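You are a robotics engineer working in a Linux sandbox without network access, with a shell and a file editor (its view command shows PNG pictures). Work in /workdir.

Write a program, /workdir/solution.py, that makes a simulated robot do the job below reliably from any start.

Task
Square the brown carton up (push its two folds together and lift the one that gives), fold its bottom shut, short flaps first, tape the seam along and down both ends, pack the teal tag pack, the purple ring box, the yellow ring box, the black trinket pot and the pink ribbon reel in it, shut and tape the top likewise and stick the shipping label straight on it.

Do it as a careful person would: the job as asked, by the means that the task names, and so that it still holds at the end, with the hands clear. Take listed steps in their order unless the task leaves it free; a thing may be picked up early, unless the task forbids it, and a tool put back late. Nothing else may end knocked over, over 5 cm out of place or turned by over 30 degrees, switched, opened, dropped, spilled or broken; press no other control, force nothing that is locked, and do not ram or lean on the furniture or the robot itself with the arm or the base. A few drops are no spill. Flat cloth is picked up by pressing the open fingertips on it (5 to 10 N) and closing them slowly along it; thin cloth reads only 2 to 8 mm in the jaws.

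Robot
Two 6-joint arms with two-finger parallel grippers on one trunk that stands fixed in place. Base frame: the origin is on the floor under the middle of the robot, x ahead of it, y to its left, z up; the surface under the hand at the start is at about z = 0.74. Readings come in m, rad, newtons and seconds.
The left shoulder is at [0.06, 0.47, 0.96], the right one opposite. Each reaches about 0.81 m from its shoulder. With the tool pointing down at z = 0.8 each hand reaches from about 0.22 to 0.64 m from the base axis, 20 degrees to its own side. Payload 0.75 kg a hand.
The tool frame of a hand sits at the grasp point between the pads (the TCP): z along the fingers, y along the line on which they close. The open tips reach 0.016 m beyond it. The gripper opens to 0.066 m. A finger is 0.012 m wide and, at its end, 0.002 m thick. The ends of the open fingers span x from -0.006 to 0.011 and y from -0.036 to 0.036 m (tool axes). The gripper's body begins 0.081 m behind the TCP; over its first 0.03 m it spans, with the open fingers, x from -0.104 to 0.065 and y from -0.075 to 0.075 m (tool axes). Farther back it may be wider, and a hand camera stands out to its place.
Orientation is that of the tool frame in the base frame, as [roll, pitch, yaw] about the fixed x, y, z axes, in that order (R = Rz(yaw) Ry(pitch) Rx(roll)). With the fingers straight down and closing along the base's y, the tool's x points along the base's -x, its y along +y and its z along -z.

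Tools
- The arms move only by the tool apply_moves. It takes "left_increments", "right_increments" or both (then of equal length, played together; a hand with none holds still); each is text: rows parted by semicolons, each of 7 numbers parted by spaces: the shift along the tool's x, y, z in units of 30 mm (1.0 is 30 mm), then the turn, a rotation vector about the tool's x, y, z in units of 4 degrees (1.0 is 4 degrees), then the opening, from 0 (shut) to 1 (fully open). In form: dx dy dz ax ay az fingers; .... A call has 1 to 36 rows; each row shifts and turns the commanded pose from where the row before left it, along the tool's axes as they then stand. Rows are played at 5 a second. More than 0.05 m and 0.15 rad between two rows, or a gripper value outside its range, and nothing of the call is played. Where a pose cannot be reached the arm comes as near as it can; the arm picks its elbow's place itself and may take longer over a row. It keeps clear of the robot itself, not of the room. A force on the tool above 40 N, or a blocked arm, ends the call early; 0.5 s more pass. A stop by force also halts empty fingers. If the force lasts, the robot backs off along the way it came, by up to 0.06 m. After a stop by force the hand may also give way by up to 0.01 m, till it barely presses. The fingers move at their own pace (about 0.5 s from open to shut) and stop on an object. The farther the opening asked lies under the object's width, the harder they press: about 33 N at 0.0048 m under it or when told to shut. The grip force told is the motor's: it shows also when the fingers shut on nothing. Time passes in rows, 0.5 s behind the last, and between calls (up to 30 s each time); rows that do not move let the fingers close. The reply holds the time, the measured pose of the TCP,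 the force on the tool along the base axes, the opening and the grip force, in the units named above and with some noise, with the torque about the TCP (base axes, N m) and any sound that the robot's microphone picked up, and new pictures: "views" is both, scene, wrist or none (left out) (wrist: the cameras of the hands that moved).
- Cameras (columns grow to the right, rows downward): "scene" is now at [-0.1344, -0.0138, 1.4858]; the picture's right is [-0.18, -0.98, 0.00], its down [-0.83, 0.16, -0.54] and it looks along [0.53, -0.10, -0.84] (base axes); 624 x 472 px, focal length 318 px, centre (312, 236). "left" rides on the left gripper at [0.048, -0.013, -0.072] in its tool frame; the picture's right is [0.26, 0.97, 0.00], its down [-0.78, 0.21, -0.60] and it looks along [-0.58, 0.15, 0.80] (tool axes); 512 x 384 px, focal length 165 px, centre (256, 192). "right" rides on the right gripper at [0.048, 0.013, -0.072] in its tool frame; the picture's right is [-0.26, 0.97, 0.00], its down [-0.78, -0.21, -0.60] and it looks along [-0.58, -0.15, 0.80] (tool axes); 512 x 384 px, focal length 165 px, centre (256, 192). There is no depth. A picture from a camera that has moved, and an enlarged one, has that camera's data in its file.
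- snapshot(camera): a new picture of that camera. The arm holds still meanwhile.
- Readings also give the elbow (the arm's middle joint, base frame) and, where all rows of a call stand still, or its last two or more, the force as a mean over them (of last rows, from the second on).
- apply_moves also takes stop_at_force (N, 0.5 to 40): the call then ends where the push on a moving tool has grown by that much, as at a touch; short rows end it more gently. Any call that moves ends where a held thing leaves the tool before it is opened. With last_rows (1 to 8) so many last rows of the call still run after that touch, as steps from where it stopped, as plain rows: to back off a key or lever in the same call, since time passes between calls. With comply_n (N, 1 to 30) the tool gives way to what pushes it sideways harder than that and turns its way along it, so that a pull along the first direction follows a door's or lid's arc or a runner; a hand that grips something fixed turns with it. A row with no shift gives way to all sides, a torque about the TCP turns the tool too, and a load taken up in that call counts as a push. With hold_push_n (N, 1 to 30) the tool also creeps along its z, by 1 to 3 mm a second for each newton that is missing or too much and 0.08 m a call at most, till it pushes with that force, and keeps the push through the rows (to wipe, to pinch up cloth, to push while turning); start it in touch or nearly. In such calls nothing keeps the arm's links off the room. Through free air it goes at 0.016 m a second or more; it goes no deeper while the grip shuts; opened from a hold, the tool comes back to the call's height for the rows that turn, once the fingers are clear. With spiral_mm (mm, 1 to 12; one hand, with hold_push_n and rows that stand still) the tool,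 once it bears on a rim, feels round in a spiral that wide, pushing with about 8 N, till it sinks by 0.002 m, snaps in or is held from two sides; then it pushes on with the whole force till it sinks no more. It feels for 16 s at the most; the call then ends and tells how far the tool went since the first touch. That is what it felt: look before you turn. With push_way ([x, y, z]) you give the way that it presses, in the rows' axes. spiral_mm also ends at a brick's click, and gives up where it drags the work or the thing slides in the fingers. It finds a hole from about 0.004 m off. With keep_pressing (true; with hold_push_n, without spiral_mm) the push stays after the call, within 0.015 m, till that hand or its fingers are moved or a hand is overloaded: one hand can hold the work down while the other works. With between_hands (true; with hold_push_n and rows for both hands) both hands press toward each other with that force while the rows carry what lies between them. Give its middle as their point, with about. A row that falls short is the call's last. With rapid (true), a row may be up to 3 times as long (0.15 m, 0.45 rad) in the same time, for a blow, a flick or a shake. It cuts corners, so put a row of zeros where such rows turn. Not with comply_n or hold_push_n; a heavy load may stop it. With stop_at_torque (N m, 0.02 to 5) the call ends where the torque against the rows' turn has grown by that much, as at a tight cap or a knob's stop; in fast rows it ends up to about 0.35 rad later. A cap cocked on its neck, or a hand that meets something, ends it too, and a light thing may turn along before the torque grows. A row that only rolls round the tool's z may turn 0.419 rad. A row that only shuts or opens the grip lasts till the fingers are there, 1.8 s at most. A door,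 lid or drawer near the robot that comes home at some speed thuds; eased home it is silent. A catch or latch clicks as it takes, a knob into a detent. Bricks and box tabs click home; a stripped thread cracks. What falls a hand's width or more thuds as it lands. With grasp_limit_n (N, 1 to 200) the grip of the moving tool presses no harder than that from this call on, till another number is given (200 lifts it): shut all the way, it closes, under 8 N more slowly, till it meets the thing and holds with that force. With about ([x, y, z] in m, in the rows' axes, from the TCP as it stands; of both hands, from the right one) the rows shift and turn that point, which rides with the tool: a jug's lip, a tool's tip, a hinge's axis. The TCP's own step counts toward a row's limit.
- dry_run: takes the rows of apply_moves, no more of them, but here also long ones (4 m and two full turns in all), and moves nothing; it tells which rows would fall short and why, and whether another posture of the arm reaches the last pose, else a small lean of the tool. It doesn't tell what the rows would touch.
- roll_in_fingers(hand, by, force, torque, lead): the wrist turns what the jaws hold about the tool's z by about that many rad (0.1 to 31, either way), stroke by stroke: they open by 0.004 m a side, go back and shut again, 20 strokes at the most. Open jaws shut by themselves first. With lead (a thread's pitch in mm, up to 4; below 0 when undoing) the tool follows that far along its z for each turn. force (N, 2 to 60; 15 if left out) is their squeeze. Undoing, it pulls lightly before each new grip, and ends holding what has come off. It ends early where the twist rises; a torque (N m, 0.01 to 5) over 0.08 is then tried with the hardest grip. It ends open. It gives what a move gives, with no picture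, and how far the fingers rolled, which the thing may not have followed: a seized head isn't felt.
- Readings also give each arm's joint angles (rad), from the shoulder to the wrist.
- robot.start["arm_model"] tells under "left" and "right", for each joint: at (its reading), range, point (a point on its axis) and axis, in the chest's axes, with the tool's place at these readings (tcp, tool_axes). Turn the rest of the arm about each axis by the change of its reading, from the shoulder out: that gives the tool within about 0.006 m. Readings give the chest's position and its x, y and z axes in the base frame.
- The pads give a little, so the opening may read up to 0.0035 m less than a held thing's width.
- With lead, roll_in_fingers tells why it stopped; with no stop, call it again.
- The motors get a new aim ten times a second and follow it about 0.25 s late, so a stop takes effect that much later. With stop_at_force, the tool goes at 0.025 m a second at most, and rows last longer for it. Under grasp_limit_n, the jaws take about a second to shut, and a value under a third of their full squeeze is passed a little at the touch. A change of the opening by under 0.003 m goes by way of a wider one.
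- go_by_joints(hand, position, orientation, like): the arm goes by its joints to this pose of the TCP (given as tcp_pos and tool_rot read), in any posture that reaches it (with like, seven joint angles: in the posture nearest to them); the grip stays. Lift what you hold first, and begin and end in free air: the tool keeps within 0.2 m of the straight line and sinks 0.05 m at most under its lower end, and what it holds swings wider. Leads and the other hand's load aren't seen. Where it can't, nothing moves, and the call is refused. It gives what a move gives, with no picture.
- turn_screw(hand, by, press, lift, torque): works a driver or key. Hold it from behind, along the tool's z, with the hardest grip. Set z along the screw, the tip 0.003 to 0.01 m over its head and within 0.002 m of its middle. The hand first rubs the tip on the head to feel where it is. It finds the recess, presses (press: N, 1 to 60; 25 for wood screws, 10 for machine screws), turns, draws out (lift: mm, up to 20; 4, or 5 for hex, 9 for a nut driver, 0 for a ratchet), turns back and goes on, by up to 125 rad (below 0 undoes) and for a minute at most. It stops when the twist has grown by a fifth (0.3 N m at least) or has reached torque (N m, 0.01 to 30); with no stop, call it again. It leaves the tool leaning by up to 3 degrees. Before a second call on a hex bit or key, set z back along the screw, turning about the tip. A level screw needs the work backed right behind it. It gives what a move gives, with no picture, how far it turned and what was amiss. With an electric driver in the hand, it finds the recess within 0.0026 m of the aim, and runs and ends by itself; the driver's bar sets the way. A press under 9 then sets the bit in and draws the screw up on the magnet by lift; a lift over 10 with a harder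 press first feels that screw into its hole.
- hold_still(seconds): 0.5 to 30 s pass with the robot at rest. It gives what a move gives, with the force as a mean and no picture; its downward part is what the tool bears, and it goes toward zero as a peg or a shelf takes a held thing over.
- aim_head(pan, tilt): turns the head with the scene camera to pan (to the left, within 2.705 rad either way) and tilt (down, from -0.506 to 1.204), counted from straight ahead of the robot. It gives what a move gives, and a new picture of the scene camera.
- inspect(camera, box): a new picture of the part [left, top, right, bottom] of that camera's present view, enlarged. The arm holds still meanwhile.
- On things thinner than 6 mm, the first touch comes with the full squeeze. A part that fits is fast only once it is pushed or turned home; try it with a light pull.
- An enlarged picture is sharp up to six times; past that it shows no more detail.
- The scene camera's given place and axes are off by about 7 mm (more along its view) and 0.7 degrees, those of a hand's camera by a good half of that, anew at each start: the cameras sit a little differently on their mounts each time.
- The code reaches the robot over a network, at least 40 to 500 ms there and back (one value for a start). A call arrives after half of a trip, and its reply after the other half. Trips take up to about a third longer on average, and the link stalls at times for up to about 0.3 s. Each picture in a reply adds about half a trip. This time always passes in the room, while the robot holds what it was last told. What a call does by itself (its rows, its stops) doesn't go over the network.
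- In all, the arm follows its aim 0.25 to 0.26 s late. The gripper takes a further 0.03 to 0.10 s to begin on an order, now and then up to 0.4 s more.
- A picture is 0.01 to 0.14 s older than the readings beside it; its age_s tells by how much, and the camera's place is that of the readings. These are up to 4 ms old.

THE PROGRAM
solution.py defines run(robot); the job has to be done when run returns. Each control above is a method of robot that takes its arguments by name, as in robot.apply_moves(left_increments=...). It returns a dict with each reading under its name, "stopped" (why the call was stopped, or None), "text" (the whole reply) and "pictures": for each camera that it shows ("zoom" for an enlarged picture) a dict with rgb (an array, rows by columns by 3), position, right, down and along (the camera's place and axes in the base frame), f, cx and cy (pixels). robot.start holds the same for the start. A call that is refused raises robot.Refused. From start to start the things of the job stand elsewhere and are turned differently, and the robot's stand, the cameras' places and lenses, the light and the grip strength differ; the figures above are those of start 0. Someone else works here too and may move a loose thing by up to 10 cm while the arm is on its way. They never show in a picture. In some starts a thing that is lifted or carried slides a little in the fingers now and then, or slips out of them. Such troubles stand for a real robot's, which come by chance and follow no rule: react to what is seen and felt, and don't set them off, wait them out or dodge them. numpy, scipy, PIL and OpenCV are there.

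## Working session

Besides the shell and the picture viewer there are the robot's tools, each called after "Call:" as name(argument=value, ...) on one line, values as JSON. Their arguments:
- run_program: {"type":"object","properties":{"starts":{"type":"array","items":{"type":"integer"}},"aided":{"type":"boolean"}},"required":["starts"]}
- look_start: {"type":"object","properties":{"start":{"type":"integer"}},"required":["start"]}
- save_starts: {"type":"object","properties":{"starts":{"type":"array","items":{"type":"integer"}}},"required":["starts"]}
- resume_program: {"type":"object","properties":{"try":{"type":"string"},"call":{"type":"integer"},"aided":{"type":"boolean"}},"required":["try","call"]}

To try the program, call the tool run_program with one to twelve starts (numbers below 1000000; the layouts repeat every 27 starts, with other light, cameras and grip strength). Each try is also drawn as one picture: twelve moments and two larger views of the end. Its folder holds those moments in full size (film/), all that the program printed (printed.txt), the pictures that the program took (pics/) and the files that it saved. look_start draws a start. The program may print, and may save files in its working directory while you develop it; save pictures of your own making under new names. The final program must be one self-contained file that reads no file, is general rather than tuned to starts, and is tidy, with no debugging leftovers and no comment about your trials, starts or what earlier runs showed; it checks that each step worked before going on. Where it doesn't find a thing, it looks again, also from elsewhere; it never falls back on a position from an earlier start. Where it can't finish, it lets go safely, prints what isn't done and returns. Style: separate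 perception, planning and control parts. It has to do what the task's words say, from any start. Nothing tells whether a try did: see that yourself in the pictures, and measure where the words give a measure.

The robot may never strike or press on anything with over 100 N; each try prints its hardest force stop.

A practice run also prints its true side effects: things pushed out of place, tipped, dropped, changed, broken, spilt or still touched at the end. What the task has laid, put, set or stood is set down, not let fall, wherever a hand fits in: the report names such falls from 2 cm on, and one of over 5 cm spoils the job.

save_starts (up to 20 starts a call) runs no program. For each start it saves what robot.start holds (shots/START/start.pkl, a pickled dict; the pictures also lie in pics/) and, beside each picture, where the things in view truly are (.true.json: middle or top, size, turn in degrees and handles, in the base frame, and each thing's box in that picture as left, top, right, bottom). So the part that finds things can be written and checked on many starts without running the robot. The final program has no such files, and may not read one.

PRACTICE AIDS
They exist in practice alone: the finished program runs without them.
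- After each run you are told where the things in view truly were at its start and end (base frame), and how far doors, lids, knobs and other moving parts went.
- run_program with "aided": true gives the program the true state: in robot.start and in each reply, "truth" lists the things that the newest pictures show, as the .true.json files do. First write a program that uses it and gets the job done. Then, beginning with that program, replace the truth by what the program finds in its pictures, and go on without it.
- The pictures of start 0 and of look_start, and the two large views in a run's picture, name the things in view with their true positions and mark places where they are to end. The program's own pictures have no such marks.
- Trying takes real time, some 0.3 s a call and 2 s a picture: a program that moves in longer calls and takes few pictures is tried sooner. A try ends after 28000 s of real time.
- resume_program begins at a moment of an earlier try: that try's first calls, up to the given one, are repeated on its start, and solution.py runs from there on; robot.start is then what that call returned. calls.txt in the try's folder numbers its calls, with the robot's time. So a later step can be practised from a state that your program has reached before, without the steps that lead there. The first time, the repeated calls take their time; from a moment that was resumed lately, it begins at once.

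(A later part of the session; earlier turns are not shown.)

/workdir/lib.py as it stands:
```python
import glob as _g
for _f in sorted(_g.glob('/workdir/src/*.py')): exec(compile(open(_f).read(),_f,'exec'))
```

```bash
cd /workdir; cat tmp/rep.py; nproc
```

```text
import sys; sys.path.insert(0,'/workdir')
from dry import *
a=sys.argv[1:]; last=int(a[0]); report([EXTRA[int(x)]() if int(x) in EXTRA else int(x) for x in a[1:]],last=last)
2
```

```bash
cd /workdir && cp -r src tmp/src_0340 && grep -h "heard" runs/06*/printed.txt | sort | uniq -c | sort -rn | head -8; grep -h "rip" runs/072*/log.txt | head -20; cat geo.py | head -70; cat dry.py
```

```text
      1 0.126 -0.004 270 (-9 0) [ 0.121  0.006 -0.001] [ 0.125  0.006 -0.002] F [ 5. -1. -7.] 21.9 [0.375, -0.102, 0.901] 176.0 heard: rip, rip
      1 0.095 0.015 272 (0 -8) [ 0.095 -0.     0.015] [0.095 0.002 0.015] F [3. 2. 2.] 21.7 [0.376, -0.101, 0.901] 176.0 heard: rip
      1 0.030 0.015 280 (-2 -8) [ 0.031 -0.001  0.016] [ 0.031 -0.003  0.015] F [6. 2. 2.] 21.7 [0.376, -0.101, 0.901] 176.0 heard: rip, rip
      1 0.010 0.015 290 (-2 -8) [ 0.01  -0.001  0.016] [ 0.01  -0.003  0.015] F [3. 3. 1.] 21.7 [0.375, -0.106, 0.901] 176.0 heard: rip
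      1 -0.126 -0.003 327 (7 0) [-0.121  0.    -0.001] [-0.128 -0.004 -0.012] F [-8.  4. -4.] 22.4 [0.375, -0.108, 0.901] 176.0 heard: rip
      1 -0.125 0.015 318 (-2 -8) [-0.126 -0.002  0.007] [-0.123 -0.005  0.005] F [ 1.  0. -2.] 21.7 [0.375, -0.108, 0.901] 176.0 heard: rip
      1 -0.125 -0.048 312 (4 0) [-0.116 -0.001 -0.046] [-0.129 -0.012 -0.056] F [-3.  0. -8.] 23.0 [0.375, -0.108, 0.901] 176.0 heard: snap
      1 -0.125 -0.025 327 (7 -1) [-0.119 -0.003 -0.026] [-0.129 -0.009 -0.038] F [-6.  2. -2.] 22.8 [0.375, -0.108, 0.901] 176.0 heard: rip
   roll  124 -30  0 [-6.5, 0.0] e[-9  1 -2] [-1 -5 -7] 22.1 rip
   roll  124  -4  0 [-6.5, 0.0] e[-9  2 -3] [ 1 -7 -9] 22.1 rip
   roll   95  15  2 [0, -8] e[1 0 5] [ 4 -3  0] 21.8 rip
   roll   85  15  7 [-2, -8] e[-4  1  3] [-8 -5  0] 21.8 rip
   roll   58  15 12 [-2, -8] e[-5  0  3] [-9 -7  0] 21.8 rip, rip
   roll   30  15 17 [-2, -8] e[-5  0  2] [-6 -7 -1] 21.8 rip
   roll   15  15 20 [-2, -8] e[-5  1  4] [-7 -5 -1] 21.8 rip
   roll   15  15 55 [0, -7] e[-1 -5 -1] [  3 -11  -3] 21.8 rip, rip
   roll  -20  15 49 [-2, -8] e[-5  1  0] [ 0 -5 -3] 21.9 rip
   roll  -45  15 45 [-2, -8] e[-5 -1 -1] [ 2 -6 -2] 21.9 rip
   roll  -70  15 45 [-2, -8] e[-4  0 -2] [  0 -20  -1] 21.9 rip
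"""offline clearance model"""
from lib import *
def boxpts(x,y,z,n=4): return np.array([[a,b,c] for a in np.linspace(*x,n) for b in np.linspace(*y,n) for c in np.linspace(*z,n)])
def handpts(opening):
    g=opening/2; P=[]; N=[]
    for s in (-1,1):
        for t in np.linspace(0,1,8):
            z=0.016-0.068*t
            for x in (-0.006-0.023*t,0.008+0.021*t):
                for y in (0,0.002+min(0.024,0.026*t)): P.append([x,s*(g+y),z]); N.append('finger')
        for p in boxpts((-0.029,0.029),(s*g,s*(g+0.026)),(-0.075,-0.052),2): P.append(p); N.append('finger')
    for n,b in (('rail',((-.025,.025),(-.076,.076),(-.10,-.075))),('d405',((-.12,-.07),(-.021,.021),(-.135,-.093))),('arm405',((-.07,-.02),(-.012,.012),(-.125,-.10))),('cube',((.04,.062),(-.022,.022),(-.097,-.072))),('motor',((-.04,.025),(-.025,.025),(-.135,-.10))),('wrist',((-.035,.035),(-.035,.035),(-.235,-.135)))):
        for p in boxpts(*b): P.append(p); N.append(n)
    return np.array(P),np.array(N)
def world(hand,pose,opening):
    P,N=handpts(opening); W=pose.at(P); q=ARMS[hand].solve(pose)
    if q is not None:
        el,wr,_=ARMS[hand].links(q); F=np.array([el+(wr-el)*t+o for t in np.linspace(0.3,1,8) for o in np.r_[np.eye(3),-np.eye(3)]*0.03])
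        W=np.r_[W,F]; N=np.r_[N,['fore']*len(F)]
    return W,N
def boxdist(W,F,half):
    e=np.abs(F.local(W))-half; return np.linalg.norm(np.maximum(e,0),axis=1)+np.minimum(e.max(1),0)
PLATE=(Pose([-0.3,0,0.4]),vec(0.478,1,0.433))
def report(hand,pose,opening=0.0,boxes={},tag='',skip=()):
    W,N=world(hand,pose,opening); q=ARMS[hand].solve(pose); out=[]
    for n,(F,h) in dict(plate=PLATE,table=(Pose([0.6,0,0.64]),vec(0.38,1,0.1)),**boxes).items():
        dd=boxdist(W,F,h); m=~np.isin(N,skip) if n!='plate' else np.ones(len(N),bool)
        if n=='table': m=N!='finger'
        k=np.where(m)[0][dd[m].argmin()]
        if dd[k]<0.04: out.append('%s/%s %d'%(n,N[k],dd[k]*1000))
    print(tag,hand[0],None if q is None else (np.degrees(q).round(0).astype(int).tolist(),round(float(ARMS[hand].margin(q)),2)),*out,sep=' | ')
def between(Pl,ol,Pr,orr):
    A,Na=world('left',Pl,ol); B,Nb=world('right',Pr,orr); D=np.linalg.norm(A[:,None]-B[None],axis=2); i,j=np.unravel_index(D.argmin(),D.shape); return round(D.min()*1000),str(Na[i]),str(Nb[j])
def tube(C,th,T=0.0034):
    """panels of the lying carton at wall angle th (deg): name -> (frame, half sizes), walls and flaps together"""
    t=rad(th); e=vec(math.cos(t),0,math.sin(t)); n=vec(-math.sin(t),0,math.cos(t)); A=vec(-.11,0,T); B=vec(.11,0,T); Rw=np.column_stack([e,Y,n])
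    return {'left':(C@Pose(A+.075*e+T/2*n,Rw),vec(.075,.12,T/2)),'right':(C@Pose(B+.075*e-T/2*n,Rw),vec(.075,.12,T/2)),'back':(C@Pose(A+.15*e+.11*X+T/2*Z),vec(.11,.12,T/2))}
def clear(hand,pose,opening,boxes,skip=()):
    W,N=world(hand,pose,opening); m=~np.isin(N,skip); out={}
    for n,(F,h) in boxes.items():
        dd=boxdist(W[m],F,h); out[n]=(round(dd.min()*1000),str(N[m][dd.argmin()]))
    return out
def tube2(C,th,fl=0,T=0.0034):
    """like tube, with the left bottom flap bent outward by fl deg"""
    b=tube(C,th); F,h=b['left']; H=F@Pose([0,-.045,0],turn(X,-rad(fl)))
    b['left']=(F@Pose([0,.0375,0]),vec(.075,.0825,T/2)); b['flap']=(H@Pose([0,-.0375,0]),vec(.075,.0375,T/2)); return b
def score(hand,P,opening,boxes={},need=0.008):
    q=ARMS[hand].solve(P)
    if q is None: return -9,'reach',None
    W,N=world(hand,P,opening); s={'joint':ARMS[hand].margin(q)/0.15*need,'q4':(abs(q[4])-0.2)/0.15*need,'plate':boxdist(W,*PLATE).min(),'table':W[N!='finger',2].min()-0.74}
    for n,(F,h,*x) in boxes.items(): s[n]=boxdist(W,F,h).min()+(x[0] if x else 0)
    k=min(s,key=s.get); return s[k],k,q
def axes(tau,psi,roll,base=X):
    """fingers lean tau toward heading psi; roll 0 = closing in the vertical plane (y forward-up)"""
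    w=turn(Z,rad(psi))@base; f=w*math.sin(rad(tau))-Z*math.cos(rad(tau)); return f,turn(f,rad(roll))@(w*math.cos(rad(tau))+Z*math.sin(rad(tau)))
"""offline kinematic run of the Job with stubbed eyes; prints the tightest clearances per action"""
from lib import *
import json,glob,sys,inspect
def layout(s):
    T={}
    for f in glob.glob('/workdir/shots/%d/pics/*.true.json'%s):
        t=json.load(open(f)); t=t if isinstance(t,list) else t.get('things',t); T.update({o['name']:o for o in t})
    for f in glob.glob('/workdir/runs/066_start%d/truth.pkl'%s): T.update(pickle.load(open(f,'rb')))
    L={}; o=T['black work board']; L['board']=level(*o['centre'][:2],rad(o['yaw']))
    edge=min(L['board'].at(BOARD_HALF*(a,b,0))[1] for a in (-1,1) for b in (-1,1)); L['edge']=edge
    o=T['shipping label']; L['label']=level(*o['centre'][:2],rad(o['yaw']+90))
    o=T.get('red tape gun'); L['gun']=level(*o['centre'][:2],rad(o['yaw']))@Pose(vec(.142,-.051,0)+HUB) if o else level(*{3:(.501,-.495),5:(.52,-.423),7:(.578,-.412),8:(.501,-.419),9:(.551,-.433),13:(.527,-.517)}[s],0)
    yaw=rad(T['brown carton inside']['yaw']); c=vec(*T['brown carton']['centre']) if 'brown carton' in T else vec(*T['brown carton back wall']['centre'])-.15*heading(yaw)
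    L['carton']=Carton('lying',*c[:2],yaw,2)
    L['goods']={g.name:level(*T[g.name]['centre'][:2],rad(T[g.name]['yaw']+90),.748) for g in GOODS}
    return L
CARDF=Figure(panels=[(vec(.61,-.4,.74),vec(.15,0,.26),.7*Y)])
class FakeRobot:
    Refused=RuntimeError
    start={'left_joint angles':[0.916,0.349,0,1.272,0,1.541,0.915],'right_joint angles':[0.726,0.199,0,1.442,0,1.52,0.721],'left_gripper_width':.066,'right_gripper_width':.066,'left_ft_force':[0,0,0],'right_ft_force':[0,0,0],'time':0}
def outline(op):
    w=np.array([[a,b,z] for a in (-.03,.03) for b in (-.03,.03) for z in (-.15,-.19,-.23)]); return np.r_[hand_outline(op),w]
def part_of(p): return 'finger' if p[2]>-.06 else 'wrist' if p[2]<-.14 else 'd405' if p[0]<-.06 else 'cube' if p[0]>.035 else 'rail'
def near(F,P):
    corner,a,b=F.panels.transpose(1,0,2); off=P[:,None]-corner
    for side in (a,b): off=off-side*np.clip((off*side).sum(2)/(side*side).sum(1),0,1)[...,None]
    d=np.linalg.norm(off,axis=2).min(1); return d.min(),d.argmin()
def dry(L,last=99,first=0,limit=.012,verbose=False):
    g=globals(); job=Job(FakeRobot()); d=job.driver; W={}; clock=[0]
    job.board,job.places,job.label,job.gun,job.goods,job.carton=L['board'],Places(L['board']),L['label'],L['gun'],dict(L['goods']),L['carton']
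    def rec(action,key,v,lim,info=''):
        if v<lim and v<W.get((action,key),(9,))[0]: W[action,key]=(v,info)
    def play(paths,free=(),**o):
        st=[f for f in inspect.stack(0) if f.filename.endswith('p_job.py') or f.filename.endswith('q_label.py')]; names=[f.function for f in st]
        action='/'.join(n for n in names[::-1] if n not in ('persist','<lambda>','seal','square_up','pack','turn_over','open_top','close','roll','stroke','shape'))+':%s'%job.carton.stance[:4]
        gliding=inspect.stack(0)[1].function=='glide'; n=max(map(len,paths.values())); clock[0]+=.2*n+1
        held=[f.frame.f_locals.get('good') for f in st if f.function in ('take','hand_on','put_in')]
        obs={'goods':sum([x.body.placed(job.goods[x.name]) for x in GOODS if x.name in job.goods and x not in held],Figure.block(vec(5,5,5),vec(6,6,6))),'feeder':FEEDER.placed(job.label),'card':Figure(panels=[(vec(.62,L['gun'].p[1]+.09,.74),vec(.15,0,.26),.42*Y)]),'plate':BASE_PLATE}
        if job.hold is None and not set(names)&{'take_gun','put_gun_back'}: obs['gun']=GUN.figure.placed(job.gun)
        if gliding: obs['carton']=job.carton.figure
        for k in range(n):
            for h,p in paths.items():
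                a=d.arms[h]; a.posture,a.opening,a.push=p[min(k,len(p)-1)]; a.read_joints=a.posture.copy(); a.width=.022 if job.hold is not None or 'take_gun' in names else a.opening
            O={h:outline(a.opening) for h,a in d.arms.items()}; P={h:a.aim.at(O[h]) for h,a in d.arms.items()}
            for h in paths:
                q=d.arms[h].posture; M=ARMS[h]
                rec(action,h[0]+' joint',M.margin(q),.08,np.degrees(q).round()); rec(action,h[0]+' span',.606-np.linalg.norm(M.links(q)[1]-M.shoulder),.012)
                if not gliding and 'roll' not in names: rec(action,h[0]+' q4',abs(q[4]),.2)
                for nme,F in obs.items():
                    v,i=near(F,P[h]); rec(action,h[0]+' '+nme,v,limit,part_of(O[h][i])+' line%d'%st[0].lineno)
                m=O[h][:,2]<-.06; rec(action,h[0]+' table',P[h][m,2].min()-TABLE,limit)
                if h=='right' and job.hold is not None:
                    G=GUN_FIGURE.placed(d.right.aim@job.hold); pts=G.points(G.stations(.015))
                    for nme,F in obs.items(): rec(action,'GUN '+nme,near(F,pts)[0],limit)
                    rec(action,'GUN left',spatial.distance.cdist(pts,P['left']).min(),limit)
            rec(action,'hands',spatial.distance.cdist(P['left'],P['right']).min(),limit,'line%d'%st[0].lineno)
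        d.heard='heard: rip'
        if not gliding:
            F=job.carton.figure; pts=F.points(F.stations(.015))
            for nme in ('goods','feeder','card','gun'):
                if nme in obs and 'shape' not in names: rec(action,'CARTON '+nme,near(obs[nme],pts)[0],limit)
    d.play=play; d.call=lambda *a,**k:None
    job.mark=job.show=job.told=job.told_gun=job.told_roll=job.check_pinch=job.check_grip=lambda *a,**k:None
    job.eyes.zoom=job.eyes.look=job.eyes.refit=lambda *a,**k:None
    def fc(p,gs,*a): clock[0]+=4; return gs[0],1.
    import lib
    ns=Job.seal.__globals__; ns.update(find_carton=fc,carton_now=lambda p,c:c,tape_cover=lambda *a:[1,1],gun_in_hand=lambda p,t,h:(h,1.),print=lambda *a,**k:(verbose or str(a[0]).startswith(('Try','With'))) and sys.stdout.write(' '.join(map(str,a))+'\n'))
    Thing.find=lambda s,p,c,r,floor=None:(job.gun if s is GUN else job.label if s is LABEL else job.goods[s.name],1.)
    for a in d.arms.values(): a.posture=a.read_joints=PARKED*MIRROR[a.hand]
    for name,step,rounds in job.steps()[2:last+1]:
        if not job.persist(step,min(rounds,9)): print('NOT DONE',name); break
    return W,clock[0],job
def report(starts,**k):
    A={}
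    for s in starts:
        L=layout(s) if isinstance(s,int) else s; s=L.get('name',s); W,t,_=dry(L,**k); print(s,'edge %.3f t %.0f'%(L['edge'],t))
        for key,(v,i) in W.items(): A.setdefault(key,[]).append((v,s,i))
    for key,l in A.items():
        l.sort(key=lambda x:x[0]); print(*key,'%.3f'%l[0][0],l[0][2],'starts',[x[1] for x in l])
def moved(L,dy,dx=0,name=None):
    L=dict(L); v=vec(dx,dy,0); L['board']=L['board'].shifted(v); L['goods']={k:f.shifted(v) for k,f in L['goods'].items()}; L['edge']+=dy; L['gun']=L['gun'].shifted(dy*Y); L['label']=L['label'].shifted(dy*Y); L['carton']=L['carton'].but(y=L['carton'].y+dy); L['name']=name; return L
EXTRA={14:lambda:moved(layout(11),-.076,name=14),15:lambda:moved(layout(3),-.008,.09,name=15)}
```

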